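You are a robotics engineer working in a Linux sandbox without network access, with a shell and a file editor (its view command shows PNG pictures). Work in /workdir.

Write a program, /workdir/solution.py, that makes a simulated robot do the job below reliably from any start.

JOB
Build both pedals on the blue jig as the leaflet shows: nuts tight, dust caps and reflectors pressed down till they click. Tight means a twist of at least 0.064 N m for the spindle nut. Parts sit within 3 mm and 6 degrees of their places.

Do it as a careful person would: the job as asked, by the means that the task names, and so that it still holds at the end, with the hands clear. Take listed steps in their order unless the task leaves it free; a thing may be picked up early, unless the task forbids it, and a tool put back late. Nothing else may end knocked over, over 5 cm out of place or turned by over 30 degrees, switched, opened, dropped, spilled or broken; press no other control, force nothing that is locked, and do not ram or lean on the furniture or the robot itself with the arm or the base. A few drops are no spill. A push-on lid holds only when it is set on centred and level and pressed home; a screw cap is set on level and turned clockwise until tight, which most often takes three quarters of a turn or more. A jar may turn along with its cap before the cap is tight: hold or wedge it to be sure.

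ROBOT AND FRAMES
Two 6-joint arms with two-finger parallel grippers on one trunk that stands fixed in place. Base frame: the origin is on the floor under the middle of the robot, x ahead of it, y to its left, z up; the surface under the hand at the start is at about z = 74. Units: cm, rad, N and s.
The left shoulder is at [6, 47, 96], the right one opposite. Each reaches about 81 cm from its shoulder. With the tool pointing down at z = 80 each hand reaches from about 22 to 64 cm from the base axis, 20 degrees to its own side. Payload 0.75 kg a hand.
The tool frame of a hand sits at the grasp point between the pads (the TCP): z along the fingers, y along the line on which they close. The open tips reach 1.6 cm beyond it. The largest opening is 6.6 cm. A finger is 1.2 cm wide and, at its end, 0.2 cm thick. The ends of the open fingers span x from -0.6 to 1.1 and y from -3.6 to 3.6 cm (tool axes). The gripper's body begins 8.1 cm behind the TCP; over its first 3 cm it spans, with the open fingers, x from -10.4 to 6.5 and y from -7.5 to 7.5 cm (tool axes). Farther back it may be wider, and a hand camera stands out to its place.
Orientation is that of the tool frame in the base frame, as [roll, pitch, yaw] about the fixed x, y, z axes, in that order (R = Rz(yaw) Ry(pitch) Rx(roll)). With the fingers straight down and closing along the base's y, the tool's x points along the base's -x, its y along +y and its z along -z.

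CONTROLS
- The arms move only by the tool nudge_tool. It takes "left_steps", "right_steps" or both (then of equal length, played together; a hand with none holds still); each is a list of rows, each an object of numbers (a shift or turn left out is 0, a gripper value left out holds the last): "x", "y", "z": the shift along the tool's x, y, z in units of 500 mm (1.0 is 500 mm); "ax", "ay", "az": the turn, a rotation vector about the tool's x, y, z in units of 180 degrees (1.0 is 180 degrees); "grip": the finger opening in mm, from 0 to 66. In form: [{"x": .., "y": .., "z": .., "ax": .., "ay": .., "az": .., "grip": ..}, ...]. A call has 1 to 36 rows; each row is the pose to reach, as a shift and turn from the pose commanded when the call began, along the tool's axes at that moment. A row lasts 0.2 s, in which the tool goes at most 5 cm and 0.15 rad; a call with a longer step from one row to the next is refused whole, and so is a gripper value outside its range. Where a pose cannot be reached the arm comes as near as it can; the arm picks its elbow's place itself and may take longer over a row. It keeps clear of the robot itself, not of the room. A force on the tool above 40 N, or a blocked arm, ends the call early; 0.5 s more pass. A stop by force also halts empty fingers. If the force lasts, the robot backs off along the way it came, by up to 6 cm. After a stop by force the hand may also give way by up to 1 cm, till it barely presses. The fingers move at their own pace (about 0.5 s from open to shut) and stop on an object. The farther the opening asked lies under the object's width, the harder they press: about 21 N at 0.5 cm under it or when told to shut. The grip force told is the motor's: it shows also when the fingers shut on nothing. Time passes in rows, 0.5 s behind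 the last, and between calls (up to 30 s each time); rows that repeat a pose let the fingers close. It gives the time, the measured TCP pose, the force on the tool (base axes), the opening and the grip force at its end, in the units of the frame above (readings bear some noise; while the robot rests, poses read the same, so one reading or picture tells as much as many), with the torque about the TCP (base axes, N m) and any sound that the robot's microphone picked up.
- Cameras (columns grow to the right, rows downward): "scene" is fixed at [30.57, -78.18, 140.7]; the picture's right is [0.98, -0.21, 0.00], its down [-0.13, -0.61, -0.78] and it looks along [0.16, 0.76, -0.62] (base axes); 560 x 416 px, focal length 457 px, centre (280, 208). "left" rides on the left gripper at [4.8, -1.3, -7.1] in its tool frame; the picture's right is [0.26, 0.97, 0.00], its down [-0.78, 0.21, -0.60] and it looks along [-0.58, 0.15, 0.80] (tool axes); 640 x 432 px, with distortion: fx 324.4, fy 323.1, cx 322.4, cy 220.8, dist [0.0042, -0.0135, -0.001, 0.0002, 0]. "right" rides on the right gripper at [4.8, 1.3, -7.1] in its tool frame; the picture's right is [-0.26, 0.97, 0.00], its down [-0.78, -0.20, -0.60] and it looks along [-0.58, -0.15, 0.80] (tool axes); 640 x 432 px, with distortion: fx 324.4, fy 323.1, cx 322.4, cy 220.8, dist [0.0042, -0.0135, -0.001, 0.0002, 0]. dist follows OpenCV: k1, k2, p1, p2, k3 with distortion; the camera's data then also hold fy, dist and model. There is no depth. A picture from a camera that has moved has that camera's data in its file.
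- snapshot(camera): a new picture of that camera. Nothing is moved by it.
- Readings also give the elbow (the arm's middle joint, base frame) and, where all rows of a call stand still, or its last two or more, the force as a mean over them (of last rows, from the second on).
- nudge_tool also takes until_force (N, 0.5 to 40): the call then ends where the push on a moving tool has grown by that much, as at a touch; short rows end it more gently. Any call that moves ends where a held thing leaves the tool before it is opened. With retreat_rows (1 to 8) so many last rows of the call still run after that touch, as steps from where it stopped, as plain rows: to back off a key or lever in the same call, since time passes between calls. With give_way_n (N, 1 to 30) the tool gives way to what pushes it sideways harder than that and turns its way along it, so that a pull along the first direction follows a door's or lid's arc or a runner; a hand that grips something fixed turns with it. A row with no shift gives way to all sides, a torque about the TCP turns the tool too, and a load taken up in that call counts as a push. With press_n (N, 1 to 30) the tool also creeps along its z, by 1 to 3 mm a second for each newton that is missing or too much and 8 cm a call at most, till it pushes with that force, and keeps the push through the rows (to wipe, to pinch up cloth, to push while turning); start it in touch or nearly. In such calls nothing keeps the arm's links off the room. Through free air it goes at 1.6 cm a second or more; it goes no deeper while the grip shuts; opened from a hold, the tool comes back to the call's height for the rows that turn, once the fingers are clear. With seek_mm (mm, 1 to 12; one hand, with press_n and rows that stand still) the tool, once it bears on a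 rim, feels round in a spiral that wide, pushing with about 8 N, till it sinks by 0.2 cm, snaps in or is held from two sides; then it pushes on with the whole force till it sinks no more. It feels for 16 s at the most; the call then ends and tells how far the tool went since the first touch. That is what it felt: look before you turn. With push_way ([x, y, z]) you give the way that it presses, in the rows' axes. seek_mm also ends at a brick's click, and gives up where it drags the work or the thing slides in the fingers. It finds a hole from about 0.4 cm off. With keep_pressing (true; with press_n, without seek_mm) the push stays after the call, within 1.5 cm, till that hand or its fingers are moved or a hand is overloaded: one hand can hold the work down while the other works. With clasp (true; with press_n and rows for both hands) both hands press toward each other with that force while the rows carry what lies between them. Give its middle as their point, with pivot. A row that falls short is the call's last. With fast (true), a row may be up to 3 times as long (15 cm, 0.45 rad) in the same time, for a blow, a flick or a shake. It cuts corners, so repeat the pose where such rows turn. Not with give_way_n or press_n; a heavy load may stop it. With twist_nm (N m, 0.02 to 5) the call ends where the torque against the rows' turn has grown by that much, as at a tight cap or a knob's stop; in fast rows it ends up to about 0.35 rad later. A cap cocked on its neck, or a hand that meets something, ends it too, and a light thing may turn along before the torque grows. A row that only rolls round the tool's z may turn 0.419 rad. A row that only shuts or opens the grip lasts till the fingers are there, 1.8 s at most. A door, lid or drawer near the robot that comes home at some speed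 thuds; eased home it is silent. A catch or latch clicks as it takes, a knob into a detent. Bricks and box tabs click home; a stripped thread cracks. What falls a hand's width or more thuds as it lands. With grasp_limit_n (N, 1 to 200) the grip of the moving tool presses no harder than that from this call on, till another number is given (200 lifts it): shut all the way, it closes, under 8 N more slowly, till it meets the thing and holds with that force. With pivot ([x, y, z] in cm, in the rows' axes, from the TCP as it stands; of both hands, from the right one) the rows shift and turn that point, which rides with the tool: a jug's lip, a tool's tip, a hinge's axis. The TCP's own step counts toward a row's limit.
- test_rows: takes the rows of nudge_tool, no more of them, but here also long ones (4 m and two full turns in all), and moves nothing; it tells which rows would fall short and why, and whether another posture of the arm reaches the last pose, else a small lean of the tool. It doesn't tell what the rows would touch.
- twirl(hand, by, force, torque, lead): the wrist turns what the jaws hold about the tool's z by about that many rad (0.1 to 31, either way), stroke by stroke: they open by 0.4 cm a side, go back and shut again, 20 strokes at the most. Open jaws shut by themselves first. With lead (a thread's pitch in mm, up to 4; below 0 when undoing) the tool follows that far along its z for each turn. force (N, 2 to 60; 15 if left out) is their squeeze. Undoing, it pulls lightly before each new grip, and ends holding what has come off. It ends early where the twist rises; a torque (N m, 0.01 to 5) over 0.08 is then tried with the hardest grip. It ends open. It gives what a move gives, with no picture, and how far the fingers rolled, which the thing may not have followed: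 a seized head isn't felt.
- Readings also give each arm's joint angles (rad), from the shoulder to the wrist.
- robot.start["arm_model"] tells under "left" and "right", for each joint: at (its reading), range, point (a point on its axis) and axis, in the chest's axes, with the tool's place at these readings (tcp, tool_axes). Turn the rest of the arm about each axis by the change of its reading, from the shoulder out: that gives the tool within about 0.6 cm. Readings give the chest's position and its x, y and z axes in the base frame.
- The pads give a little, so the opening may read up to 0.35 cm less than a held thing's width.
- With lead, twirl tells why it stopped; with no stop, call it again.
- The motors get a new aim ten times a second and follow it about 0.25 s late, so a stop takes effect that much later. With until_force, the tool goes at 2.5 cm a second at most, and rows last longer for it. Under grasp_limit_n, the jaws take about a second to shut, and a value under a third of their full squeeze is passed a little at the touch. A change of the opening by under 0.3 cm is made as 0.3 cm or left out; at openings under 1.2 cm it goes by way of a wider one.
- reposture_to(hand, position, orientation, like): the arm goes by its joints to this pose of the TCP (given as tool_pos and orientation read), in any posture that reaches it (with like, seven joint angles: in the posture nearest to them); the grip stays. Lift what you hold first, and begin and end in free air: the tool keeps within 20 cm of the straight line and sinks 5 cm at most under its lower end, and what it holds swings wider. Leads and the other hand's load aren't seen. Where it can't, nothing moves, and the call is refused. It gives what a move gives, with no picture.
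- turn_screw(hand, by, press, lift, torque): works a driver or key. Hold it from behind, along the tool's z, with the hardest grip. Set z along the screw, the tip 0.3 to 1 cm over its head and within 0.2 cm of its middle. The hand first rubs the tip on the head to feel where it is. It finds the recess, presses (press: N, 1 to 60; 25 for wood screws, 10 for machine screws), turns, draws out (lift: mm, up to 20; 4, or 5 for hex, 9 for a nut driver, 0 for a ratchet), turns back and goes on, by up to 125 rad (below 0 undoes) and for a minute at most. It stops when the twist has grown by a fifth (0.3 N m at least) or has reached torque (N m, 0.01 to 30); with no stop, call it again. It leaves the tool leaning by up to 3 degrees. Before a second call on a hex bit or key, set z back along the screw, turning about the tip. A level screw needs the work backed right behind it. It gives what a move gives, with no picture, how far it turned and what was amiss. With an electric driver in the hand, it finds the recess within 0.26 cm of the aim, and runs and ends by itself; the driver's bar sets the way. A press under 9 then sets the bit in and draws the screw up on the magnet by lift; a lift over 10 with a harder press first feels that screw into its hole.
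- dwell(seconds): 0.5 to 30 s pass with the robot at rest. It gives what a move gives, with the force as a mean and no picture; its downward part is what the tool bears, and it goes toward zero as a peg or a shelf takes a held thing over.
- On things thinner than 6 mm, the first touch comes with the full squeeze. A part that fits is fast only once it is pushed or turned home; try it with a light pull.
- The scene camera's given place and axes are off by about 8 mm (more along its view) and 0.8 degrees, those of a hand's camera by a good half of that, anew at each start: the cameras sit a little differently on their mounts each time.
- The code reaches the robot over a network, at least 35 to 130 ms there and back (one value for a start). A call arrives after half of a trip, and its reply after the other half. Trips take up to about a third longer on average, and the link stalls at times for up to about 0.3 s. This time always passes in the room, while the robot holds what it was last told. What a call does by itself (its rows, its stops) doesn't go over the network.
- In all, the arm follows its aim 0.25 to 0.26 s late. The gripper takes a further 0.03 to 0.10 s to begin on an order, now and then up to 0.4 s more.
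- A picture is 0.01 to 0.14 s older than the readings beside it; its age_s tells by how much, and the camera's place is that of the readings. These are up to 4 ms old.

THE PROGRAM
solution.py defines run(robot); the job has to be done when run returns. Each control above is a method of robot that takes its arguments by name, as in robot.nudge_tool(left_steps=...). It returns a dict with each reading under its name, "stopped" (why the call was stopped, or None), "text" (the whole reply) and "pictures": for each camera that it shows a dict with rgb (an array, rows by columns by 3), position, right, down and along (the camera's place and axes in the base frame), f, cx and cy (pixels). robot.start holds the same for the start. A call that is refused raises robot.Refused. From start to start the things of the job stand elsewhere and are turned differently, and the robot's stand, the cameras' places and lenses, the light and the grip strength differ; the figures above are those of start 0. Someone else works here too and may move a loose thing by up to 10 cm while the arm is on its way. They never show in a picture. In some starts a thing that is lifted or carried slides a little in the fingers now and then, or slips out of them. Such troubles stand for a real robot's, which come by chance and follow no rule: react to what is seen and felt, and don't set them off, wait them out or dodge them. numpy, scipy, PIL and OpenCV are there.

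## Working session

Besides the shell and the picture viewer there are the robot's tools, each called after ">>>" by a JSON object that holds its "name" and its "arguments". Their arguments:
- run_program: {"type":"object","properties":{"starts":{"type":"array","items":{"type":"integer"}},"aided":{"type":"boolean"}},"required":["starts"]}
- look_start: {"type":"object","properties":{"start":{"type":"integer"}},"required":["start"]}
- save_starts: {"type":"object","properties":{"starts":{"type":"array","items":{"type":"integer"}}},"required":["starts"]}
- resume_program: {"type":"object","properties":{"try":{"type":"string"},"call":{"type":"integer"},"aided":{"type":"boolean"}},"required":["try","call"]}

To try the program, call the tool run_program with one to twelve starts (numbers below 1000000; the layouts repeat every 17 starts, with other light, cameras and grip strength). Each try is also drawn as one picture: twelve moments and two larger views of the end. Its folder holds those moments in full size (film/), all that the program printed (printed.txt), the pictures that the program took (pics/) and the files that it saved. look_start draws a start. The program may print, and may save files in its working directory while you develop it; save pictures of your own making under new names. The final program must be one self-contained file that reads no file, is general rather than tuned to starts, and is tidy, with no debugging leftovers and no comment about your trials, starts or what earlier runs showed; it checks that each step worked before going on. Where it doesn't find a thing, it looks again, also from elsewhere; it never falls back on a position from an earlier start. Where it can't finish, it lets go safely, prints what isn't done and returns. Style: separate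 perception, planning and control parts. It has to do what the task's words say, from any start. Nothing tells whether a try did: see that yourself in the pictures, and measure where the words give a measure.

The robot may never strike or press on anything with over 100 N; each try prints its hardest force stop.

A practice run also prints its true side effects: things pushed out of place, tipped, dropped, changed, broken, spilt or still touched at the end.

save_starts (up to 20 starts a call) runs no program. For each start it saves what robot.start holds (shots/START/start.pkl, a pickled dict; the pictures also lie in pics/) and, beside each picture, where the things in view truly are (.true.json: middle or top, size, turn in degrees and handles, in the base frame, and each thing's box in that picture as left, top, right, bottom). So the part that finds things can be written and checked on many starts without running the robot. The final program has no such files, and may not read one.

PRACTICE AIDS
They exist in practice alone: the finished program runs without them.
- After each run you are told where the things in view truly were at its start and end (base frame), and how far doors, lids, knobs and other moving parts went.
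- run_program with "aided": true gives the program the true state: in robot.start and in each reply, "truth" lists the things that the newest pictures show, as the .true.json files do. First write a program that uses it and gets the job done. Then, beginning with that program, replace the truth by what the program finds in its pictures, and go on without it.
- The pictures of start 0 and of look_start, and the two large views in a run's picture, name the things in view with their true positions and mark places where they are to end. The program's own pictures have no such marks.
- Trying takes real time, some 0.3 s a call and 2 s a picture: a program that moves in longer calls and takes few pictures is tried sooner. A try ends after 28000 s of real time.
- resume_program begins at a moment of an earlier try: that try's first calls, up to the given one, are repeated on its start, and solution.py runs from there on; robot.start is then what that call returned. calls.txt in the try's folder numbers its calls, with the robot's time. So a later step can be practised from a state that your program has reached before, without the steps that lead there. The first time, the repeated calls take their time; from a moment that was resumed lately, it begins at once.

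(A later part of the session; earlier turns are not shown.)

>>> {"name": "run_program", "arguments": {"starts": [142,143,144,145,146,147,148,149,150,151,152,153]}}

```text
start 142: the program ran to its end; ended at 2563 s after 1677 calls; force stops 3, the hardest at 45 N; side effects: none; picture: runs/049_start142/film.png
truly, at the start (base frame, cm): pedal spindle middle [50.3, 19.9, 81.7], turned -97.0 degrees; dust seal middle [35.2, 21.7, 76.4], turned -97.0 degrees; inner bearing middle [35.9, 27.5, 76.5], turned -97.0 degrees; pedal body middle [69.4, 21.3, 78.4], turned 95.0 degrees; outer bearing middle [36.7, 33.2, 76.5], turned -97.0 degrees; spindle washer middle [37.4, 39.0, 76.4], turned -97.0 degrees; pedal spindle middle [52.2, -17.3, 81.7], turned -72.0 degrees; dust seal middle [37.7, -21.9, 76.4], turned -72.0 degrees; inner bearing middle [39.5, -27.5, 76.5], turned -72.0 degrees; pedal body middle [56.8, -23.3, 79.8], turned 32.0 degrees; outer bearing middle [41.2, -33.0, 76.5], turned -72.0 degrees; spindle washer middle [43.0, -38.5, 76.4], turned -72.0 degrees; spindle nut middle [42.4, 20.8, 76.6], turned -97.0 degrees; dust cap middle [45.4, 3.5, 75.0], turned -179.0 degrees; pedal reflector middle [43.8, 32.6, 78.5], turned -97.0 degrees; pedal reflector middle [44.5, 38.3, 78.5], turned -97.0 degrees
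truly, at the end (base frame, cm): pedal body middle [54.1, 7.9, 82.2], turned 90.0 degrees; pedal spindle middle [54.0, -5.8, 81.5], turned -88.0 degrees; pedal body middle [54.0, -5.8, 82.2], turned 90.0 degrees; dust cap middle [54.1, 7.9, 87.3], turned -155.0 degrees; pedal reflector middle [54.0, 3.6, 83.3], turned 90.0 degrees; pedal reflector middle [54.1, 12.1, 83.4], turned -90.0 degrees; dust cap middle [54.0, -5.8, 87.3], turned -117.0 degrees; pedal reflector middle [66.4, -0.8, 74.2], turned 1.0 degrees; pedal reflector middle [53.9, -10.1, 83.4], turned 90.0 degrees; pedal parts board middle [44.4, 29.3, 76.2], turned -97.0 degrees; pedal parts board middle [48.0, -27.9, 76.2], turned -72.0 degrees
Both pedals are built.

start 143: the program ran to its end; ended at 2312 s after 1526 calls; force stops 1, the hardest at 42 N; side effects: none; picture: runs/049_start143/film.png
truly, at the start (base frame, cm): pedal spindle middle [63.8, 16.9, 81.7], turned -97.0 degrees; dust seal middle [48.7, 18.8, 76.4], turned -97.0 degrees; inner bearing middle [49.4, 24.5, 76.5], turned -97.0 degrees; pedal body middle [50.5, 46.3, 78.4], turned -74.0 degrees; outer bearing middle [50.1, 30.3, 76.5], turned -97.0 degrees; spindle washer middle [50.8, 36.0, 76.4], turned -97.0 degrees; pedal spindle middle [65.9, -14.3, 81.7], turned -91.0 degrees; dust seal middle [50.7, -14.1, 76.4], turned -91.0 degrees; inner bearing middle [50.6, -19.9, 76.5], turned -91.0 degrees; pedal body middle [55.3, -40.2, 78.4], turned 56.0 degrees; outer bearing middle [50.5, -25.7, 76.5], turned -91.0 degrees; spindle washer middle [50.5, -31.5, 76.4], turned -91.0 degrees; spindle nut middle [55.9, 17.9, 76.6], turned -97.0 degrees; dust cap middle [40.9, 16.4, 75.0], turned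 -35.0 degrees; pedal reflector middle [57.3, 29.6, 78.5], turned -97.0 degrees; pedal reflector middle [58.0, 35.4, 78.5], turned -97.0 degrees
truly, at the end (base frame, cm): pedal body middle [54.1, 7.8, 82.2], turned -89.0 degrees; pedal body middle [54.0, -5.8, 82.2], turned 91.0 degrees; dust cap middle [54.1, 7.8, 87.3], turned -97.0 degrees; pedal reflector middle [54.0, 12.1, 83.4], turned -89.0 degrees; pedal reflector middle [54.1, 3.5, 83.4], turned -89.0 degrees; dust cap middle [54.0, -5.8, 87.3], turned 169.0 degrees; pedal reflector middle [54.1, -10.1, 83.3], turned -89.0 degrees; pedal reflector middle [53.9, -1.5, 83.3], turned -89.0 degrees
Both pedals are built.

start 144: the program ran to its end; ended at 2709 s after 1993 calls; force stops 0; side effects: none; picture: runs/049_start144/film.png
truly, at the start (base frame, cm): pedal spindle middle [50.4, 10.6, 81.7], turned -89.0 degrees; dust seal middle [35.2, 10.5, 76.4], turned -89.0 degrees; inner bearing middle [35.2, 16.3, 76.5], turned -89.0 degrees; pedal body middle [46.0, 31.8, 79.8], turned 174.0 degrees; outer bearing middle [35.1, 22.1, 76.5], turned -89.0 degrees; spindle washer middle [35.1, 27.9, 76.4], turned -89.0 degrees; pedal spindle middle [55.4, -26.6, 81.7], turned -96.0 degrees; dust seal middle [40.3, -24.9, 76.4], turned -96.0 degrees; inner bearing middle [39.6, -30.7, 76.5], turned -96.0 degrees; pedal body middle [56.0, -53.3, 78.4], turned 166.0 degrees; outer bearing middle [39.0, -36.4, 76.5], turned -96.0 degrees; spindle washer middle [38.4, -42.2, 76.4], turned -96.0 degrees; spindle nut middle [42.4, 10.5, 76.6], turned -89.0 degrees; dust cap middle [45.4, -1.0, 75.0], turned -67.0 degrees; pedal reflector middle [42.3, 22.3, 78.5], turned -89.0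 degrees; pedal reflector middle [42.3, 28.1, 78.5], turned -89.0 degrees
truly, at the end (base frame, cm): pedal body middle [54.0, -2.2, 82.2], turned 88.0 degrees; pedal body middle [54.0, -15.8, 82.2], turned -88.0 degrees; dust cap middle [54.0, -2.2, 87.3], turned 39.0 degrees; pedal reflector middle [54.2, 2.1, 83.3], turned -92.0 degrees; pedal reflector middle [53.9, -6.5, 83.4], turned 88.0 degrees; dust cap middle [54.0, -15.8, 87.3], turned 38.0 degrees; pedal reflector middle [53.9, -11.5, 83.3], turned 92.0 degrees; pedal parts board middle [47.2, -34.5, 76.2], turned -96.0 degrees; pedal parts board middle [42.8, 19.4, 76.2], turned -87.0 degrees
Both pedals are built.

start 145: the program ran to its end; ended at 2034 s after 1466 calls; force stops 0; side effects: none; picture: runs/049_start145/film.png
truly, at the start (base frame, cm): pedal spindle middle [62.6, 19.7, 81.7], turned -79.0 degrees; dust seal middle [47.7, 16.8, 76.4], turned -79.0 degrees; inner bearing middle [46.6, 22.5, 76.5], turned -79.0 degrees; pedal body middle [71.0, 23.5, 78.4], turned -94.0 degrees; outer bearing middle [45.5, 28.2, 76.5], turned -79.0 degrees; spindle washer middle [44.4, 33.9, 76.4], turned -79.0 degrees; pedal spindle middle [61.8, -21.0, 81.7], turned -95.0 degrees; dust seal middle [46.7, -19.8, 76.4], turned -95.0 degrees; inner bearing middle [46.2, -25.5, 76.5], turned -95.0 degrees; pedal body middle [63.4, -8.4, 78.4], turned -120.0 degrees; outer bearing middle [45.7, -31.3, 76.5], turned -95.0 degrees; spindle washer middle [45.2, -37.1, 76.4], turned -95.0 degrees; spindle nut middle [54.7, 18.1, 76.6], turned -79.0 degrees; dust cap middle [50.4, 11.3, 75.4], turned 107.0 degrees; pedal reflector middle [52.5, 29.7, 78.5], turned -79.0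 degrees; pedal reflector middle [51.4, 35.4, 78.5], turned -79.0 degrees
truly, at the end (base frame, cm): pedal body middle [54.0, 7.7, 82.2], turned 88.0 degrees; pedal spindle middle [54.0, -5.8, 81.5], turned -91.0 degrees; pedal body middle [54.0, -5.8, 82.2], turned 89.0 degrees; dust cap middle [54.0, 7.7, 87.3], turned 143.0 degrees; pedal reflector middle [54.2, 12.0, 83.3], turned -92.0 degrees; pedal reflector middle [53.9, 3.4, 83.4], turned -92.0 degrees; dust cap middle [54.0, -5.8, 87.3], turned -45.0 degrees; pedal reflector middle [54.1, -1.5, 83.3], turned -91.0 degrees; pedal parts board middle [53.6, -29.2, 76.2], turned -95.0 degrees; pedal parts board middle [53.8, 26.9, 76.2], turned -79.0 degrees
Both pedals are built.

start 146: the program ran to its end; ended at 1904 s after 1167 calls; force stops 0; side effects: none; picture: runs/049_start146/film.png
truly, at the start (base frame, cm): pedal spindle middle [54.5, 17.4, 81.7], turned -88.0 degrees; dust seal middle [39.3, 16.9, 76.4], turned -88.0 degrees; inner bearing middle [39.1, 22.7, 76.5], turned -88.0 degrees; pedal body middle [49.5, 12.4, 76.8], turned -176.0 degrees; outer bearing middle [38.9, 28.5, 76.5], turned -88.0 degrees; spindle washer middle [38.7, 34.3, 76.4], turned -88.0 degrees; pedal spindle middle [62.7, -25.7, 81.7], turned -77.0 degrees; dust seal middle [47.9, -29.0, 76.4], turned -77.0 degrees; inner bearing middle [49.1, -34.7, 76.5], turned -77.0 degrees; pedal body middle [67.6, -41.7, 79.8], turned -131.0 degrees; outer bearing middle [50.4, -40.3, 76.5], turned -77.0 degrees; spindle nut middle [46.5, 17.1, 76.6], turned -88.0 degrees; dust cap middle [69.6, 30.8, 75.0], turned -156.0 degrees; pedal reflector middle [46.0, 28.9, 78.5], turned -88.0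 degrees; pedal reflector middle [45.8, 34.7, 78.5], turned -88.0 degrees; spindle nut middle [54.9, -27.5, 76.6], turned -77.0 degrees
truly, at the end (base frame, cm): pedal spindle middle [54.0, 2.8, 81.5], turned -89.0 degrees; pedal body middle [54.0, 2.7, 82.2], turned 50.0 degrees; outer bearing middle [54.0, 2.8, 86.4], turned 85.0 degrees; spindle washer middle [54.0, 2.8, 86.7], turned -34.0 degrees; pedal spindle middle [54.0, -10.8, 81.5], turned -90.0 degrees; pedal body middle [54.1, -10.8, 82.2], turned -99.0 degrees; outer bearing middle [54.0, -10.8, 86.4], turned -161.0 degrees; spindle washer middle [54.0, -10.8, 86.7], turned -144.0 degrees; spindle nut middle [54.0, 2.8, 87.2], turned -145.0 degrees; dust cap middle [69.6, 30.8, 75.0], turned -156.0 degrees; pedal reflector middle [46.1, 28.8, 78.5], turned -88.0 degrees; pedal reflector middle [45.9, 34.6, 78.5], turned -87.0 degrees; spindle nut middle [54.9, -27.4, 76.6], turned -78.0 degrees; dust cap middle [38.2, -34.4, 75.0], turned -97.0 degrees; pedal reflector middle [57.4, -38.9, 78.5], turned -78.0 degrees; pedal reflector middle [58.6, -44.6, 78.5], turned -78.0 degrees
Not done: the left pedal's nut, the right pedal's nut, the left pedal's cap, the right ped

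start 147: the program ran to its end; ended at 2331 s after 1640 calls; force stops 0; side effects: none; picture: runs/049_start147/film.png
truly, at the start (base frame, cm): pedal spindle middle [67.7, 23.3, 81.7], turned -86.0 degrees; dust seal middle [52.5, 22.2, 76.4], turned -86.0 degrees; inner bearing middle [52.1, 28.0, 76.5], turned -86.0 degrees; pedal body middle [40.2, 18.9, 78.4], turned 113.0 degrees; outer bearing middle [51.6, 33.7, 76.5], turned -86.0 degrees; pedal spindle middle [60.4, -14.6, 81.7], turned -95.0 degrees; dust seal middle [45.3, -13.3, 76.4], turned -95.0 degrees; inner bearing middle [44.8, -19.1, 76.5], turned -95.0 degrees; pedal body middle [37.9, -25.2, 78.4], turned 59.0 degrees; outer bearing middle [44.3, -24.9, 76.5], turned -95.0 degrees; spindle washer middle [43.8, -30.6, 76.4], turned -95.0 degrees; spindle nut middle [59.7, 22.7, 76.6], turned -86.0 degrees; dust cap middle [57.2, 48.7, 75.0], turned 86.0 degrees; pedal reflector middle [58.8, 34.5, 78.5], turned -86.0 degrees; pedal reflector middle [58.3, 40.3, 78.5], turned -86.0 degrees; spindle nut middle [52.5, -13.9, 76.6], turned -95.0 degrees
truly, at the end (base frame, cm): pedal body middle [54.1, 12.8, 82.2], turned -91.0 degrees; pedal body middle [54.0, -0.8, 82.2], turned 87.0 degrees; dust cap middle [54.1, 12.8, 87.3], turned -178.0 degrees; pedal reflector middle [54.0, 8.5, 83.3], turned -91.0 degrees; pedal reflector middle [54.2, 17.1, 83.4], turned -91.0 degrees; dust cap middle [54.0, -0.8, 87.3], turned 119.0 degrees; pedal reflector middle [54.3, 3.5, 83.3], turned -93.0 degrees; pedal reflector middle [53.8, -5.1, 83.3], turned -93.0 degrees
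Both pedals are built.

start 148: the program ran to its end; ended at 2243 s after 1589 calls; force stops 0; side effects: none; picture: runs/049_start148/film.png
truly, at the start (base frame, cm): pedal spindle middle [66.4, 22.1, 81.7], turned -94.0 degrees; dust seal middle [51.3, 23.1, 76.4], turned -94.0 degrees; inner bearing middle [51.6, 28.9, 76.5], turned -94.0 degrees; pedal body middle [66.9, 9.4, 78.4], turned 60.0 degrees; outer bearing middle [52.0, 34.7, 76.5], turned -94.0 degrees; pedal spindle middle [60.9, -20.7, 81.7], turned -103.0 degrees; dust seal middle [46.0, -17.4, 76.4], turned -103.0 degrees; inner bearing middle [44.8, -23.1, 76.5], turned -103.0 degrees; pedal body middle [43.5, -41.8, 78.4], turned 11.0 degrees; outer bearing middle [43.5, -28.7, 76.5], turned -103.0 degrees; spindle washer middle [42.2, -34.4, 76.4], turned -103.0 degrees; spindle nut middle [58.4, 22.6, 76.6], turned -94.0 degrees; dust cap middle [48.5, 13.1, 75.0], turned 47.0 degrees; pedal reflector middle [59.2, 34.4, 78.5], turned -94.0 degrees; pedal reflector middle [59.6, 40.2, 78.5], turned -94.0 degrees; spindle nut middle [53.1, -19.0, 76.6], turned -103.0 degrees
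truly, at the end (base frame, cm): pedal body middle [54.1, 7.8, 82.2], turned 90.0 degrees; pedal spindle middle [54.0, -5.8, 81.5], turned -91.0 degrees; pedal body middle [54.0, -5.8, 82.2], turned -88.0 degrees; dust cap middle [54.1, 7.8, 87.3], turned 51.0 degrees; pedal reflector middle [54.1, 3.5, 83.4], turned -90.0 degrees; pedal reflector middle [54.1, 12.0, 83.4], turned -90.0 degrees; pedal reflector middle [53.8, -1.5, 83.4], turned -88.0 degrees; pedal parts board middle [52.0, -27.6, 76.2], turned -103.0 degrees
Both pedals are built.

start 149: the program ran to its end; ended at 2280 s after 1545 calls; force stops 0; side effects: none; picture: runs/049_start149/film.png
truly, at the start (base frame, cm): pedal spindle middle [65.7, 22.0, 81.7], turned -91.0 degrees; dust seal middle [50.5, 22.2, 76.4], turned -91.0 degrees; inner bearing middle [50.6, 28.0, 76.5], turned -91.0 degrees; pedal body middle [63.4, 10.0, 78.4], turned 125.0 degrees; outer bearing middle [50.6, 33.8, 76.5], turned -91.0 degrees; spindle washer middle [50.7, 39.6, 76.4], turned -91.0 degrees; pedal spindle middle [64.9, -19.4, 81.7], turned -88.0 degrees; dust seal middle [49.7, -19.9, 76.4], turned -88.0 degrees; inner bearing middle [49.9, -25.7, 76.5], turned -88.0 degrees; pedal body middle [69.0, -3.7, 78.4], turned 126.0 degrees; spindle nut middle [57.7, 22.1, 76.6], turned -91.0 degrees; dust cap middle [45.0, 7.7, 75.0], turned 85.0 degrees; pedal reflector middle [57.8, 33.9, 78.5], turned -91.0 degrees; pedal reflector middle [57.9, 39.7, 78.5], turned -91.0 degrees; spindle nut middle [56.9, -19.6, 76.6], turned -88.0 degrees; dust cap middle [38.7, -13.0, 75.0], turned 96.0 degrees
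truly, at the end (base frame, cm): pedal body middle [54.0, 7.7, 82.2], turned -90.0 degrees; pedal spindle middle [54.0, -5.8, 81.5], turned -94.0 degrees; pedal body middle [54.0, -5.8, 82.2], turned -91.0 degrees; dust cap middle [54.0, 7.7, 87.3], turned -168.0 degrees; pedal reflector middle [54.0, 12.0, 83.3], turned -90.0 degrees; pedal reflector middle [54.0, 3.5, 83.3], turned -90.0 degrees; dust cap middle [54.0, -5.8, 87.3], turned 92.0 degrees; pedal reflector middle [54.0, -10.1, 83.3], turned -91.0 degrees; pedal reflector middle [54.1, -1.5, 83.4], turned -91.0 degrees
Both pedals are built.

start 150: the program ran to its end; ended at 2189 s after 1560 calls; force stops 0; side effects: none; picture: runs/049_start150/film.png
truly, at the start (base frame, cm): pedal spindle middle [63.8, 10.3, 81.7], turned -100.0 degrees; dust seal middle [48.8, 12.8, 76.4], turned -100.0 degrees; inner bearing middle [49.8, 18.5, 76.5], turned -100.0 degrees; pedal body middle [37.6, 21.6, 78.4], turned -54.0 degrees; outer bearing middle [50.8, 24.2, 76.5], turned -100.0 degrees; spindle washer middle [51.7, 29.9, 76.4], turned -100.0 degrees; pedal spindle middle [52.9, -21.2, 81.7], turned -91.0 degrees; dust seal middle [37.7, -20.8, 76.4], turned -91.0 degrees; inner bearing middle [37.6, -26.6, 76.5], turned -91.0 degrees; pedal body middle [60.6, -6.0, 78.4], turned -142.0 degrees; outer bearing middle [37.4, -32.4, 76.5], turned -91.0 degrees; spindle washer middle [37.3, -38.2, 76.4], turned -91.0 degrees; spindle nut middle [55.9, 11.6, 76.6], turned -100.0 degrees; dust cap middle [38.9, 4.3, 75.0], turned -10.0 degrees; pedal reflector middle [57.9, 23.2, 78.5], turned -100.0 degrees; pedal reflector middle [58.9, 28.9, 78.5], turned -100.0 degrees
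truly, at the end (base frame, cm): pedal body middle [54.0, 2.8, 82.2], turned -92.0 degrees; pedal spindle middle [54.0, -10.8, 81.5], turned -93.0 degrees; dust seal middle [54.0, -10.8, 77.6], turned 28.0 degrees; pedal body middle [54.0, -10.8, 82.2], turned 90.0 degrees; dust cap middle [54.0, 2.8, 87.3], turned 148.0 degrees; pedal reflector middle [54.2, 7.0, 83.3], turned -92.0 degrees; dust cap middle [54.0, -10.8, 87.3], turned -64.0 degrees; pedal reflector middle [54.0, -6.5, 83.3], turned -90.0 degrees; pedal parts board middle [45.5, -29.7, 76.2], turned -91.0 degrees
Not done: the left pedal's reflector.

start 151: the program ran to its end; ended at 2041 s after 1402 calls; force stops 0; side effects: none; picture: runs/049_start151/film.png
truly, at the start (base frame, cm): pedal spindle middle [68.1, 27.0, 81.7], turned -65.0 degrees; dust seal middle [54.4, 20.5, 76.4], turned -65.0 degrees; inner bearing middle [51.9, 25.8, 76.5], turned -65.0 degrees; pedal body middle [38.2, 32.7, 75.1], turned 116.0 degrees; outer bearing middle [49.4, 31.0, 76.5], turned -65.0 degrees; spindle washer middle [46.9, 36.3, 76.4], turned -65.0 degrees; pedal spindle middle [57.8, -22.1, 81.7], turned -91.0 degrees; dust seal middle [42.6, -21.9, 76.4], turned -91.0 degrees; inner bearing middle [42.5, -27.7, 76.5], turned -91.0 degrees; pedal body middle [69.8, -28.4, 78.4], turned 91.0 degrees; outer bearing middle [42.4, -33.5, 76.5], turned -91.0 degrees; spindle washer middle [42.3, -39.3, 76.4], turned -91.0 degrees; spindle nut middle [60.9, 23.6, 76.6], turned -65.0 degrees; dust cap middle [63.4, 30.0, 76.4], turned -9.0 degrees; pedal reflector middle [55.8, 34.3, 78.5], turned -65.0 degrees; pedal reflector middle [53.4, 39.5, 78.5], turned -65.0 degrees
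truly, at the end (base frame, cm): pedal body middle [54.0, 7.8, 82.2], turned 89.0 degrees; pedal body middle [54.0, -5.9, 82.2], turned -91.0 degrees; dust cap middle [54.1, 7.8, 87.3], turned -173.0 degrees; pedal reflector middle [54.1, 12.1, 83.3], turned 89.0 degrees; pedal reflector middle [54.0, 3.5, 83.3], turned -91.0 degrees; dust cap middle [54.0, -5.9, 87.3], turned 15.0 degrees; pedal reflector middle [54.0, -10.2, 83.3], turned -91.0 degrees; pedal parts board middle [50.3, -30.8, 76.2], turned -91.0 degrees; pedal parts board middle [57.9, 31.9, 76.2], turned -65.0 degrees
Both pedals are built.

start 152: the program ran to its end; ended at 2442 s after 1623 calls; force stops 0; side effects: none; picture: runs/049_start152/film.png
truly, at the start (base frame, cm): pedal spindle middle [51.4, 19.2, 81.7], turned -107.0 degrees; dust seal middle [36.8, 23.5, 76.4], turned -107.0 degrees; inner bearing middle [38.4, 29.0, 76.5], turned -107.0 degrees; pedal body middle [37.0, 48.6, 78.4], turned -151.0 degrees; outer bearing middle [40.1, 34.6, 76.5], turned -107.0 degrees; spindle washer middle [41.7, 40.2, 76.4], turned -107.0 degrees; pedal spindle middle [62.1, -14.7, 81.7], turned -85.0 degrees; dust seal middle [47.0, -16.1, 76.4], turned -85.0 degrees; inner bearing middle [47.5, -21.9, 76.5], turned -85.0 degrees; pedal body middle [63.5, -39.7, 78.4], turned 35.0 degrees; outer bearing middle [48.0, -27.6, 76.5], turned -85.0 degrees; spindle washer middle [48.6, -33.4, 76.4], turned -85.0 degrees; spindle nut middle [43.7, 21.4, 76.6], turned -107.0 degrees; dust cap middle [59.6, 44.4, 75.0], turned 101.0 degrees; pedal reflector middle [47.0, 32.7, 78.5], turned -107.0 degrees; pedal reflector middle [48.7, 38.3, 78.5], turned -107.0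 degrees
truly, at the end (base frame, cm): pedal body middle [54.1, 7.8, 82.2], turned 89.0 degrees; pedal spindle middle [54.0, -5.8, 81.5], turned -88.0 degrees; pedal body middle [54.0, -5.8, 82.2], turned 92.0 degrees; dust cap middle [54.1, 7.8, 87.3], turned 130.0 degrees; pedal reflector middle [54.0, 3.5, 83.3], turned -91.0 degrees; pedal reflector middle [54.1, 12.0, 83.3], turned -91.0 degrees; dust cap middle [54.0, -5.8, 87.3], turned -165.0 degrees; pedal reflector middle [54.1, -10.1, 83.3], turned -88.0 degrees; pedal reflector middle [53.8, -1.6, 83.5], turned -88.0 degrees; pedal parts board middle [46.8, 29.5, 76.2], turned -106.0 degrees
Not done: the right pedal's reflector.

start 153: the program ran to its end; ended at 2827 s after 1923 calls; force stops 0; side effects: none; picture: runs/049_start153/film.png
truly, at the start (base frame, cm): pedal spindle middle [50.8, 17.9, 81.7], turned -96.0 degrees; dust seal middle [35.7, 19.4, 76.4], turned -96.0 degrees; inner bearing middle [36.3, 25.2, 76.5], turned -96.0 degrees; pedal body middle [55.4, 38.2, 79.8], turned -166.0 degrees; outer bearing middle [36.8, 30.9, 76.5], turned -96.0 degrees; spindle washer middle [37.4, 36.7, 76.4], turned -96.0 degrees; pedal spindle middle [64.0, -16.2, 81.7], turned -88.0 degrees; dust seal middle [48.8, -16.8, 76.4], turned -88.0 degrees; inner bearing middle [49.0, -22.6, 76.5], turned -88.0 degrees; pedal body middle [43.6, -5.1, 78.4], turned 62.0 degrees; outer bearing middle [49.2, -28.4, 76.5], turned -88.0 degrees; spindle washer middle [49.4, -34.2, 76.4], turned -88.0 degrees; spindle nut middle [42.9, 18.7, 76.6], turned -96.0 degrees; dust cap middle [45.2, 44.1, 75.0], turned 4.0 degrees; pedal reflector middle [44.0, 30.4, 78.5], turned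 -96.0 degrees; pedal reflector middle [44.6, 36.2, 78.5], turned -96.0 degrees
truly, at the end (base frame, cm): pedal body middle [54.0, 7.9, 82.2], turned -85.0 degrees; pedal spindle middle [54.0, -5.8, 81.5], turned -90.0 degrees; pedal body middle [54.0, -5.9, 82.2], turned -44.0 degrees; dust cap middle [54.0, 7.9, 87.3], turned 41.0 degrees; pedal reflector middle [54.4, 3.6, 83.3], turned -85.0 degrees; dust cap middle [54.0, -5.9, 87.3], turned 5.0 degrees; pedal reflector middle [44.1, -48.6, 74.2], turned -32.0 degrees; pedal reflector middle [47.4, 2.2, 74.2], turned -48.0 degrees; pedal parts board middle [44.4, 27.4, 76.2], turned -96.0 degrees
Not done: the right pedal's reflector, the right pedal's reflector.
```

```bash
cd /workdir; cp -r src tmp/src_049; for s in 142 143 144 145 146 147 148 149 150 151 152 153; do echo "--- $s"; grep -n "MISHAP\|STOP\|HOOK\|Trace\|thud" runs/049_start$s/log.txt | cut -c1-150 | head -n 30; done
```

```text
--- 142
1163:#1124 MISHAP no grasp takes the cap to its place
1217:#1173 MISHAP the right arm was stopped
1261:#1214 MISHAP the cap is no longer there
1531:#1489 MISHAP the fingertips slid off the reflector
1552:#1511 STOP stopped in row 10 (left hand): the force on the tool passed its limit at 43 N (the readings are from after the stop); the commanded po
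1570:#1532 MISHAP the fingertips slid off the reflector
1590:#1550 MISHAP the fingertips slid off the reflector
1611:#1570 STOP stopped in row 9 (right hand): the force on the tool passed its limit at 42 N (the readings are from after the stop); the commanded po
1631:#1593 STOP stopped in row 10 (right hand): the force on the tool passed its limit at 45 N (the readings are from after the stop); the commanded p
--- 143
1490:#1448 STOP stopped in row 10 (left hand): the force on the tool passed its limit at 42 N (the readings are from after the stop); the commanded po
1508:#1468 MISHAP the fingertips slid off the reflector
--- 144
142:#302 MISHAP the spindle does not go in
234:#389 MISHAP the spindle does not go in
326:#532 MISHAP the spindle does not go in
1509:#1684 MISHAP the reflector jams in its holder
--- 145
1469:#1409 MISHAP the reflector does not go in
--- 146
129:#181 STOP stopped in row 6 (right hand): the held thing left the tool; the commanded pose is now the measured one
130:#182 MISHAP the seal has left the fingers
138:#189 MISHAP neither hand gets there
140:#191 MISHAP neither hand gets there
142:#193 MISHAP neither hand gets there
762:#879 STOP stopped in row 3 (left hand): the held thing left the tool; the commanded pose is now the measured one
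763:#880 MISHAP the left arm was stopped
852:#987 STOP stopped in row 1 (left hand): the held thing left the tool; the commanded pose is now the measured one
879:#1015 MISHAP the nut has come off
891:#1030 MISHAP neither hand gets there
893:#1033 MISHAP neither hand gets there
895:#1035 MISHAP neither hand gets there
898:#1037 MISHAP neither hand gets there
900:#1041 MISHAP neither hand gets there
902:#1044 MISHAP neither hand gets there
918:#1072 MISHAP neither hand gets there
920:#1075 MISHAP neither hand gets there
922:#1077 MISHAP neither hand gets there
925:#1080 MISHAP neither hand gets there
927:#1083 MISHAP neither hand gets there
929:#1086 MISHAP neither hand gets there
932:#1089 MISHAP neither hand gets there
934:#1092 MISHAP neither hand gets there
936:#1094 MISHAP neither hand gets there
939:#1096 MISHAP the nut was not found
972:#1133 MISHAP the nut has come off
1005:#1165 MISHAP the nut has come off
--- 147
244:#340 STOP stopped in row 9 (left hand): the held thing left the tool; the commanded pose is now the measured one
245:#340 heard thud
246:#341 MISHAP the body has left the fingers
277:#377 STOP stopped in row 16 (left hand): the held thing left the tool; the commanded pose is now the measured one
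278:#378 MISHAP the body has left the fingers
--- 148
--- 149
--- 150
1341:#1349 MISHAP the reflector does not go in
1344:#1349 MISHAP no grasp takes the reflector to its place
1347:#1349 MISHAP no grasp takes the reflector to its place
1350:#1349 MISHAP no grasp takes the reflector to its place
1353:#1349 MISHAP no grasp takes the reflector to its place
1356:#1349 MISHAP no grasp takes the reflector to its place
--- 151
--- 152
1476:#1512 MISHAP the fingertips slid off the reflector
1491:#1524 MISHAP the fingertips slid off the reflector
1509:#1541 MISHAP the fingertips slid off the reflector
1526:#1556 MISHAP the fingertips slid off the reflector
1544:#1572 MISHAP the fingertips slid off the reflector
1563:#1591 MISHAP the fingertips slid off the reflector
--- 153
1428:#1294 MISHAP the reflector does not go in
1534:#1354 MISHAP the reflector does not go in
1639:#1417 MISHAP the reflector does not go in
1744:#1478 MISHAP the reflector does not go in
1851:#1543 MISHAP the reflector does not go in
1956:#1608 MISHAP the reflector does not go in
1965:#1619 MISHAP the reflector did not stay where it was put
1969:#1619 MISHAP neither hand gets there
1971:#1621 MISHAP neither hand gets there
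1973:#1623 MISHAP neither hand gets there
1989:#1652 MISHAP the reflector was not found
2109:#1735 MISHAP the reflector does not go in
2193:#1787 MISHAP the reflector is not in its place
2197:#1787 MISHAP neither hand gets there
2199:#1789 MISHAP neither hand gets there
2201:#1791 MISHAP neither hand gets there
2204:#1793 MISHAP neither hand gets there
2206:#1795 MISHAP neither hand gets there
2208:#1797 MISHAP neither hand gets there
2224:#1827 MISHAP neither hand gets there
2226:#1829 MISHAP neither hand gets there
2228:#1832 MISHAP neither hand gets there
2258:#1883 MISHAP the reflector was not found
2284:#1922 MISHAP the reflector was not found
```

```bash
cd /workdir; cat dev/ms.sh; cat dev/vs.py; cat dev/pr.py; cat dev/gf.py | head -30
```

```text
#!/bin/sh
# ms.sh RUN_startK [n] : condensed story
grep -E "MISHAP|STOP|DROP|FIND|leads|flats|spot|plan|END|Traceback|PICK|INSERT|SET_DOWN|heard" runs/$1/log.txt | grep -v "^#27 spot\|neither hand" | sed 's/pt \[//; s/ skew//; s/ way//; s/array(//g; s/\[(.*//; s/  */ /g; s/spindle/sp/' | awk '/ plan /{p=$0; next} /PICK|INSERT|SET_DOWN/{print p " " $2; next} {print}' | cut -c1-150 | head -${2:-40}
"""vs.py RUN cols scale [S/][r]N[:x,y,w,h] ...   (S/ switches to another start; 'r' = no overlay; N snaps to the nearest earlier picture)"""
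import sys, cv2, numpy as np, glob, os
if os.path.exists('/workdir/tmp/a.png'): os.remove('/workdir/tmp/a.png')
run = sorted(glob.glob(f'/workdir/runs/{sys.argv[1]}' + ('' if 'start' in sys.argv[1] else '*')))[-1]; cols, sc = int(sys.argv[2]), float(sys.argv[3]); ims = []; crop = None
for a in sys.argv[4:]:
    if '/' in a: s, a = a.split('/'); run = run.split('_start')[0] + '_start' + s
    n, *c = a.split(':'); crop = list(map(int, c[0].split(','))) if c and c[0] else None if c else crop
    k = max(int(os.path.basename(f)[:-4]) for f in glob.glob(run + '/v/*.npy') if int(os.path.basename(f)[:-4]) <= int(n.lstrip('r')))
    im = cv2.imread(f"{run}/v/{k}.jpg"); im = ((im / 255.) ** .72 * 255).astype(np.uint8); x, y, w, h = crop or (0, 0, 640, 432)
    im = cv2.resize(im[y:y + h, x:x + w], None, fx=sc, fy=sc, interpolation=cv2.INTER_CUBIC if sc > 1 else cv2.INTER_AREA)
    if n[0] != 'r':
        for p in np.load(f'{run}/v/{k}.npy'): cv2.circle(im, tuple((((p - [x, y] + .5) * sc - .5) * 16).clip(-9e4, 9e4).astype(int).tolist()), 10 if sc > 1 else 6, (0, 255, 255), -1, cv2.LINE_AA, 4)
    cv2.putText(im, str(k), (3, 13), 0, .45, (0, 0, 255), 1, 16); ims.append(im)
h, w = max(i.shape[0] for i in ims), max(i.shape[1] for i in ims)
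W = np.zeros((h * ((len(ims) + cols - 1) // cols), w * cols, 3), np.uint8)
for j, im in enumerate(ims): W[j // cols * h:j // cols * h + im.shape[0], j % cols * w:j % cols * w + im.shape[1]] = im
cv2.imwrite('/workdir/tmp/a.png', W)
import sys, glob, re
for run in sorted(sum((glob.glob(f'/workdir/runs/{a}_start*') for a in sys.argv[1:]), [])):
    try: L = open(run + '/log.txt').read().splitlines()
    except OSError: continue
    cur = None; out = []
    for l in L:
        m = re.match(r'#(\d+) (.*)', l)
        if not m: continue
        t = m[2]
        if t.startswith('== BUILD'):
            cur = [m[1] + ' ' + t.split("'s ")[1].split()[0][:4]] if 'cap' in t or 'refl' in t else None
            if cur: out.append(cur)
        if cur is None: continue
        if t.startswith('PRESS'): cur.append('P')
        if t.startswith(' push'):
            v = re.findall(r'[-\d.]+', t); cur.append('%d(%s,%s,%s)' % (float(v[0]), *('%.1f' % float(x) for x in v[1:4])))
        if t.startswith('heard'): cur.append('*' + t[6:].strip("[]'"))
    for c in out: print(run[-12:], *c)
import pickle,glob,numpy as np,sys
def load(f):
    calls=[]
    with open(f,'rb') as h:
        try:
            while True: calls.append(pickle.load(h))
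        except EOFError: pass
    return calls
if __name__=='__main__':
  for f in sorted(glob.glob(f'/workdir/runs/{sys.argv[1]}_start*/calls.pkl')):
    calls=load(f); out=[]; last=None
    for n,name,a,r in calls:
        for s in ('left','right'):
            rows=a.get(s+'_steps')
            if rows and len(rows)==2 and rows[0].get('grip')==0 and 'grasp_limit_n' in a:
                out.append('%.0f'%np.linalg.norm(last[s+'_ft_force'])+'/%.0f'%np.linalg.norm(r[s+'_ft_force']))
        if 'left_ft_force' in r: last=r
    print(f.split('/')[3][-3:],' '.join(out))
```

```bash
cd /workdir; awk '/== BUILD.*reflector/{f=1} f' runs/049_start152/log.txt | grep -v "track\|look" | cut -c1-170 | sed 's/  */ /g' | sed -n '1,200p' | grep -v "settled" | head -n 130
```

```text
#1295 == BUILD the left pedal's reflector t=1949 cpu=306
#1295 plan 2.8 left final pt [0. 0. 5.7] skew 0 way 0 az -17 lean 24 at [48.6 38.6 82.2] -> az -16 lean 24 at [55. 12.1 88.5]
#1296 INSPECT left
#1298 plan 2.8 left final pt [0. 0. 5.7] skew 0 way 0 az -17 lean 24 at [48.6 38.6 82.2] -> az -16 lean 24 at [55. 12.1 88.5]
#1298 PICK left
#1314 grip 0 gap 0.39 N 26.6 Fz -0.7 tz -0.04
#1316 plan 2.3 left final pt [0. 0. 5.7] skew 0 way 0 az -20 lean 24 at [48.5 38.3 84.8] -> az -15 lean 23 at [54.8 12.1 88.3]
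#1316 INSERT left
#1322 feel [-1.02 -3.03] h 8.78 up 0.01 F [ 0.6 -0.3 1.7]
#1329 sunk to 3.54 F [ 1.3 -0.8 5.1]
#1330 feel [-1.97 0.47] h 3.65 up 0.04 F [ 1.3 -0.8 5.1]
#1332 grip 1.6 gap 1.6 N 0.0 Fz 0.2 tz 0.02
#1334 PRESS left
#1336 grip 0 gap 0.0 N 21.4 Fz -0.2 tz 0.02
#1346 heard snap
#1346 push 16.0 True [-1.38 0.27 -1.41] F [0.6 2.1 5.9] gap 0.0
#1347 == BUILD the left pedal's reflector t=2015 cpu=316
#1347 plan 4.6 left final pt [0. 0. 5.7] skew 0 way 0 az -16 lean 30 at [46.7 32.9 82.2] -> az -18 lean 30 at [52.5 3.9 88.5]
#1347 INSPECT left
#1349 plan 5.0 left final pt [0. 0. 5.7] skew 0 way 0 az -17 lean 30 at [46.7 32.9 82.2] -> az -18 lean 30 at [52.5 3.9 88.5]
#1349 PICK left
#1363 grip 0 gap 0.39 N 26.9 Fz 0.3 tz -0.04
#1365 plan 2.0 left final pt [0. 0. 5.7] skew 0 way 0 az -19 lean 30 at [46.6 32.8 84.6] -> az -15 lean 29 at [52.3 3.9 88.3]
#1365 INSERT left
#1371 feel [ 0.99 -0.48] h 9.21 up -0.01 F [-0.3 -0.8 2.4]
#1379 sunk to 3.59 F [0.5 0. 3.7]
#1380 feel [-1.07 -0.06] h 3.57 up 0.02 F [0.5 0. 3.7]
#1382 grip 1.6 gap 1.6 N 0.0 Fz 0.0 tz 0.0
#1384 PRESS left
#1386 grip 0 gap 0.0 N 20.8 Fz -0.9 tz 0.05
#1396 heard snap
#1396 push 16.0 True [ 0.35 0.78 -1.4 ] F [-2.7 0.5 7.1] gap 0.0
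#1397 == BUILD the right pedal's reflector t=2081 cpu=330
#1397 plan 3.8 right final pt [0. 0. 5.6] skew 0 way 0 az 96 lean 38 at [ 55.3 -27.4 82.2] -> az 33 lean 38 at [50. -8.2 88.4]
#1398 INSPECT right
#1400 plan 3.8 right final pt [0. 0. 5.6] skew 0 way 0 az 96 lean 38 at [ 55.3 -27.4 82.2] -> az 33 lean 38 at [50. -8.3 88.4]
#1400 PICK right
#1414 grip 0 gap 1.32 N 27.0 Fz -0.4 tz 0.01
#1416 plan 3.7 right final pt [0. 0. 5.6] skew 0 way 0 az 96 lean 39 at [ 55.2 -27.4 84.6] -> az 31 lean 37 at [50. -8.2 88.3]
#1416 INSERT right
#1422 feel [-2.79 -0.32] h 8.57 up -0.02 F [-3.4 -3.4 -0.9]
#1429 sunk to 4.10 F [-4.5 -3. 10.9]
#1430 feel [-1.45 -1.13] h 3.83 up 0.03 F [-4.5 -3. 10.9]
#1432 grip 2.3 gap 2.3 N 0.2 Fz 1.0 tz -0.02
#1434 PRESS right
#1436 grip 0 gap 0.0 N 21.6 Fz 0.3 tz -0.08
#1446 heard snap
#1446 push 16.0 True [ 1.4 0.86 -1.02] F [-6.7 -4.2 7.8] gap 0.0
#1447 == BUILD the right pedal's reflector t=2157 cpu=348
#1447 plan 3.9 right final pt [0. 0. 5.6] skew 0 way 0 az 94 lean 45 at [ 55.7 -33.2 82.1] -> az 33 lean 45 at [57.1 -3.6 88.4]
#1447 INSPECT right
#1449 plan 3.9 right final pt [0. 0. 5.6] skew 0 way 0 az 94 lean 45 at [ 55.7 -33.2 82.1] -> az 33 lean 45 at [57.1 -3.6 88.4]
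#1449 PICK right
#1462 grip 0 gap 1.29 N 27.0 Fz 1.0 tz 0.07
#1464 plan 3.8 right final pt [0. 0. 5.6] skew 0 way 0 az 94 lean 46 at [ 55.7 -33.2 84.4] -> az 31 lean 46 at [57.1 -3.5 88.3]
#1464 INSERT right
#1470 feel [-1.2 -1.68] h 8.40 up 0.03 F [-4.2 -3.7 0.5]
#1473 sunk to 8.08 F [0.8 0.6 5.7]
#1474 feel [1.69 0.39] h 8.13 up 0.07 F [0.8 0.6 5.7]
#1476 sunk to 8.03 F [2.7 1.6 3.8]
#1477 feel [5.47 2.34] h 7.92 up 0.02 F [2.7 1.6 3.8]
#1488 sunk to 3.43 F [-0.9 -2.1 1.8]
#1489 feel [-1.21 -1.34] h 3.48 up 0.03 F [-0.9 -2.1 1.8]
#1491 grip 2.3 gap 2.3 N 0.1 Fz 1.3 tz 0.02
#1494 PRESS left
#1496 grip 0 gap 0.0 N 20.9 Fz 1.1 tz 0.01
#1511 push 16.0 True [-9.14 -9.22 0.79] F [0.9 0.5 5.2] gap 0.0
#1512 MISHAP the fingertips slid off the reflector
#1512 PRINT Mishap: the fingertips slid off the reflector.
#1512 == BUILD the right pedal's reflector t=2246 cpu=365
#1512 PRESS left
#1514 grip 0 gap 0.0 N 21.3 Fz 0.8 tz 0.0
#1524 MISHAP the fingertips slid off the reflector
#1524 PRINT Mishap: the fingertips slid off the reflector.
#1524 == BUILD the right pedal's reflector t=2264 cpu=368
#1524 PRESS left
#1526 grip 0 gap 0.0 N 21.4 Fz 0.7 tz 0.08
#1541 MISHAP the fingertips slid off the reflector
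#1541 PRINT Mishap: the fingertips slid off the reflector.
#1541 == BUILD the right pedal's reflector t=2287 cpu=371
#1541 PRESS left
#1543 grip 0 gap 0.0 N 21.3 Fz 1.2 tz 0.0
#1555 push 16.0 True [-6.43 -7.62 -0.44] F [-1.8 4.7 6.5] gap 0.0
#1556 MISHAP the fingertips slid off the reflector
#1556 PRINT Mishap: the fingertips slid off the reflector.
#1556 == BUILD the right pedal's reflector t=2311 cpu=375
#1556 PRESS left
#1558 grip 0 gap 0.0 N 21.0 Fz -2.1 tz -0.01
#1572 MISHAP the fingertips slid off the reflector
#1572 PRINT Mishap: the fingertips slid off the reflector.
#1572 == BUILD the right pedal's reflector t=2333 cpu=378
#1573 PRESS right
#1575 grip 0 gap 0.0 N 21.5 Fz 0.3 tz 0.1
#1590 push 16.0 True [-1.72 2.83 -1.77] F [-3.2 -1.1 6. ] gap 0.0
#1591 MISHAP the fingertips slid off the reflector
#1591 PRINT Mishap: the fingertips slid off the reflector.
#1594 SWEEP left
#1597 grip 0 gap 0.0 N 21.0 Fz 0.4 tz -0.06
#1603 swept by 16 body built [54. 7.9 82.2] tilt 0 yaw 89
#1606 SWEEP right
#1608 grip 0 gap 0.0 N 20.8 Fz 0.8 tz -0.08
#1614 swept by 57 body built [53.9 -5.7 82.2] tilt 0 yaw -97
#1614 SWEEP right
#1616 grip 0 gap 0.0 N 21.0 Fz -1.9 tz 0.08
#1622 swept by 13 body built [53.9 -5.7 82.2] tilt 0 yaw -88
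#1622 END t=2437 cpu=396
#1623 PRINT Not done: the right pedal's reflector.
```

```bash
cd /workdir; python dev/pr.py 049 | grep refl | cut -c1-200; sed -n '/^#1494/,/^#1591/p' runs/049_start152/log.txt | cut -c1-170 | sed 's/  */ /g' | head -n 60; python dev/vs.py 049_start152 4 0.75 1492 1493 1497 1499 1515 1517 1576 1578
```

```text
049_start142 1315 refl P *snap 16(-0.3,0.3,-1.4)
049_start142 1373 refl P *snap 16(-1.2,0.0,-1.5)
049_start142 1433 refl P 16(0.8,-1.3,-2.6)
049_start142 1489 refl P 16(0.8,0.5,-0.6) 24(0.6,0.2,-0.5) 32(0.6,0.8,-0.5) 40(1.1,-1.1,3.8) P 16(2.4,1.6,-1.5)
049_start142 1532 refl P
049_start142 1550 refl P 16(0.4,-0.8,-0.3) 24(0.8,-0.0,-0.7) 32(0.9,-0.7,-0.4) 40(3.2,-1.4,0.3) P 16(0.1,-0.4,-0.2) 24(1.0,-0.7,-0.2) 32(0.9,-0.6,-0.1) 40(0.5,-0.9,0.3)
049_start142 1597 refl P *snap 16(0.2,-0.8,-1.8)
049_start143 1223 refl P *snap 16(0.3,-0.2,-1.8)
049_start143 1283 refl P *snap 16(-0.4,-0.1,-1.4)
049_start143 1330 refl P *snap 16(0.2,-0.0,-1.4)
049_start143 1382 refl P 16(-0.7,-2.1,0.1) 24(-0.9,-3.2,0.3) 32(-2.0,-4.3,0.9) 40(-2.3,-3.2,1.1) P
049_start143 1468 refl P *snap 16(0.2,1.0,-1.9)
049_start144 1661 refl
049_start144 1685 refl P *snap 16(0.1,-0.2,-1.6)
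049_start144 1740 refl P *snap 16(-1.2,1.1,-1.7)
049_start144 1826 refl P *snap 16(-0.7,-0.4,-2.0)
049_start144 1886 refl P *snap 16(-0.3,-0.2,-1.3)
049_start145 1153 refl P *snap 16(0.9,-0.5,-1.3)
049_start145 1205 refl P *snap 16(-0.6,-0.2,-1.7)
049_start145 1253 refl P *snap 16(-0.8,-0.9,-2.0)
049_start145 1312 refl
049_start145 1409 refl P *snap 16(-0.3,-1.1,-1.5)
049_start147 1407 refl P *snap 16(-2.4,1.8,-1.4)
049_start147 1455 refl P *snap 16(-1.0,0.2,-1.8)
049_start147 1506 refl P *snap 16(-0.1,1.6,-2.1)
049_start147 1556 refl P *snap 16(-0.1,1.6,-2.9)
049_start148 1306 refl P *snap 16(-0.3,0.2,-1.5)
049_start148 1356 refl P *snap 16(-0.9,-0.8,-1.9)
049_start148 1413 refl P *snap 16(1.1,-0.5,-1.3)
049_start148 1467 refl P *snap 16(-0.1,0.5,-1.4)
049_start149 1211 refl P *snap 16(-0.5,0.7,-1.4)
049_start149 1287 refl P *snap 16(-0.8,0.8,-1.6)
049_start149 1391 refl P *snap 16(-1.1,-0.5,-0.6)
049_start149 1439 refl P *snap 16(-1.3,-0.7,-1.9)
049_start150 1258 refl
049_start150 1349 refl
049_start150 1349 refl
049_start150 1349 refl
049_start150 1349 refl
049_start150 1349 refl
049_start150 1360 refl P *snap 16(-0.8,1.3,-1.2)
049_start150 1410 refl P *snap 16(-1.5,0.7,-1.6)
049_start150 1460 refl P *snap 16(0.1,-2.0,-1.4)
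049_start151 1146 refl P *snap 16(0.7,0.3,-1.6)
049_start151 1203 refl P *snap 16(0.0,0.9,-1.4)
049_start151 1256 refl P *snap 16(-0.9,-0.0,-1.1)
049_start151 1300 refl P *snap 16(-1.1,-0.5,-1.6)
049_start152 1295 refl P *snap 16(-1.4,0.3,-1.4)
049_start152 1347 refl P *snap 16(0.3,0.8,-1.4)
049_start152 1397 refl P *snap 16(1.4,0.9,-1.0)
049_start152 1447 refl P 16(-9.1,-9.2,0.8)
049_start152 1512 refl P
049_start152 1524 refl P
049_start152 1541 refl P 16(-6.4,-7.6,-0.4)
049_start152 1556 refl P
049_start152 1572 refl P 16(-1.7,2.8,-1.8)
049_start153 1110 refl P *snap 16(1.1,0.3,-1.8)
049_start153 1162 refl P *snap 16(1.2,1.9,-1.4)
049_start153 1218 refl
049_start153 1294 refl
049_start153 1354 refl
049_start153 1417 refl
049_start153 1478 refl
049_start153 1543 refl
049_start153 1619 refl
049_start153 1735 refl
049_start153 1787 refl
049_start153 1883 refl
#1494 PRESS left
#1496 grip 0 gap 0.0 N 20.9 Fz 1.1 tz 0.01
#1497 track body 0.82/131 body built [53.9 -5.6 82.2] tilt 0 yaw -148
#1497 look left jig 0.65/178 tray 0.84/24
#1499 track body 0.78/299 body built [53.9 -5.6 82.2] tilt 0 yaw -147
#1499 look left jig 0.63/178 tray 0.74/14
#1503 settled [-1.1 1.59 -5.01] F [ 0.2 -1.2 -1.9]
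#1504 settled [-1.22 1.22 -0.01] F [ 1.9 -2. -2.2]
#1505 settled [ 0.73 -0.16 3.98] F [ 5.1 -5.4 -2.2]
#1506 settled [ 0.42 -0.45 3.79] F [-3.5 4.5 0.4]
#1507 settled [ 0.21 -0.38 -0.05] F [-3.6 3.2 1.8]
#1507 settled [ 0.21 -0.38 0.45] F [-3.6 3.2 1.8]
#1508 settled [ 0.78 -0.67 1.58] F [-0.1 0.5 1.3]
#1509 settled [ 0.12 -0.43 0.76] F [-3.9 3.7 2.9]
#1510 settled [-0.02 -0.42 1.14] F [-2.5 1.8 2.3]
#1511 push 16.0 True [-9.14 -9.22 0.79] F [0.9 0.5 5.2] gap 0.0
#1512 MISHAP the fingertips slid off the reflector
#1512 PRINT Mishap: the fingertips slid off the reflector.
#1512 == BUILD the right pedal's reflector t=2246 cpu=365
#1512 PRESS left
#1514 grip 0 gap 0.0 N 21.3 Fz 0.8 tz 0.0
#1515 track body 0.00/0 body built [53.9 -5.6 82.2] tilt 0 yaw -147
#1515 track body 0.23/45 body built [53.9 -5.6 82.2] tilt 0 yaw -162
#1515 look left jig 0.89/32 tray 0.97/192
#1517 track body 0.85/36 body built [53.9 -5.6 82.2] tilt 0 yaw -146
#1517 look left jig 0.86/51 tray 0.98/166
#1519 settled [ 0.26 -0.28 -1.11] F [0. 0.9 1.5]
#1520 settled [ 0.92 -0.65 3.94] F [-2.4 1.9 0.8]
#1521 settled [ 1.7 -1.29 3.39] F [ 0.7 -0.6 2.3]
#1522 settled [4.21 2.51 2.07] F [ 2.1 -0.8 3.3]
#1523 settled [5.81 4.33 1.15] F [ 5.1 -2.5 7. ]
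#1524 MISHAP the fingertips slid off the reflector
#1524 PRINT Mishap: the fingertips slid off the reflector.
#1524 == BUILD the right pedal's reflector t=2264 cpu=368
#1524 PRESS left
#1526 grip 0 gap 0.0 N 21.4 Fz 0.7 tz 0.08
#1527 track body 0.87/237 body built [53.9 -5.6 82.2] tilt 0 yaw -146
#1527 look left jig 0.88/216 tray 0.92/60
#1529 track body 0.81/373 body built [53.9 -5.7 82.2] tilt 0 yaw -145
#1529 look left jig 0.83/198 tray 0.61/31
#1533 settled [-0.51 -0.35 -1.79] F [ 0.2 0.2 -2.4]
#1534 settled [0.66 0.16 3.6 ] F [ 2. -1.2 0.6]
#1535 settled [0.48 0.21 2.82] F [ 1. -0.9 0.8]
#1536 settled [-0.02 0.79 0.34] F [ 0.8 -0.9 1.8]
#1537 settled [-0.02 0.88 0.54] F [-2.2 1.4 1.1]
#1538 settled [-0.14 1. 0.23] F [-3.6 3.6 1.5]
#1539 settled [1.31 0.59 0.65] F [-0.3 0. 1.1]
#1540 settled [ 0.74 -0.3 0.27] F [-4.4 4.4 2.6]
#1540 settled [ 0.74 -0.3 0.77] F [-4.4 4.4 2.6]
#1541 MISHAP the fingertips slid off the reflector
#1541 PRINT Mishap: the fingertips slid off the reflector.
#1541 == BUILD the right pedal's reflector t=2287 cpu=371
#1541 PRESS left
#1543 grip 0 gap 0.0 N 21.3 Fz 1.2 tz 0.0
#1544 track body 0.00/0 body built [53.9 -5.7 82.2] tilt 0 yaw -145
#1544 track body 0.22/21 body built [53.9 -5.7 82.2] tilt 0 yaw -165
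#1544 look left tray 0.96/209
#1546 track body 0.00/0 body built [53.9 -5.7 82.2] tilt 0 yaw -145
#1546 track body 0.07/16 body built [53.9 -5.7 82.2] tilt 0 yaw -155
#1546 look left tray 0.98/207
```

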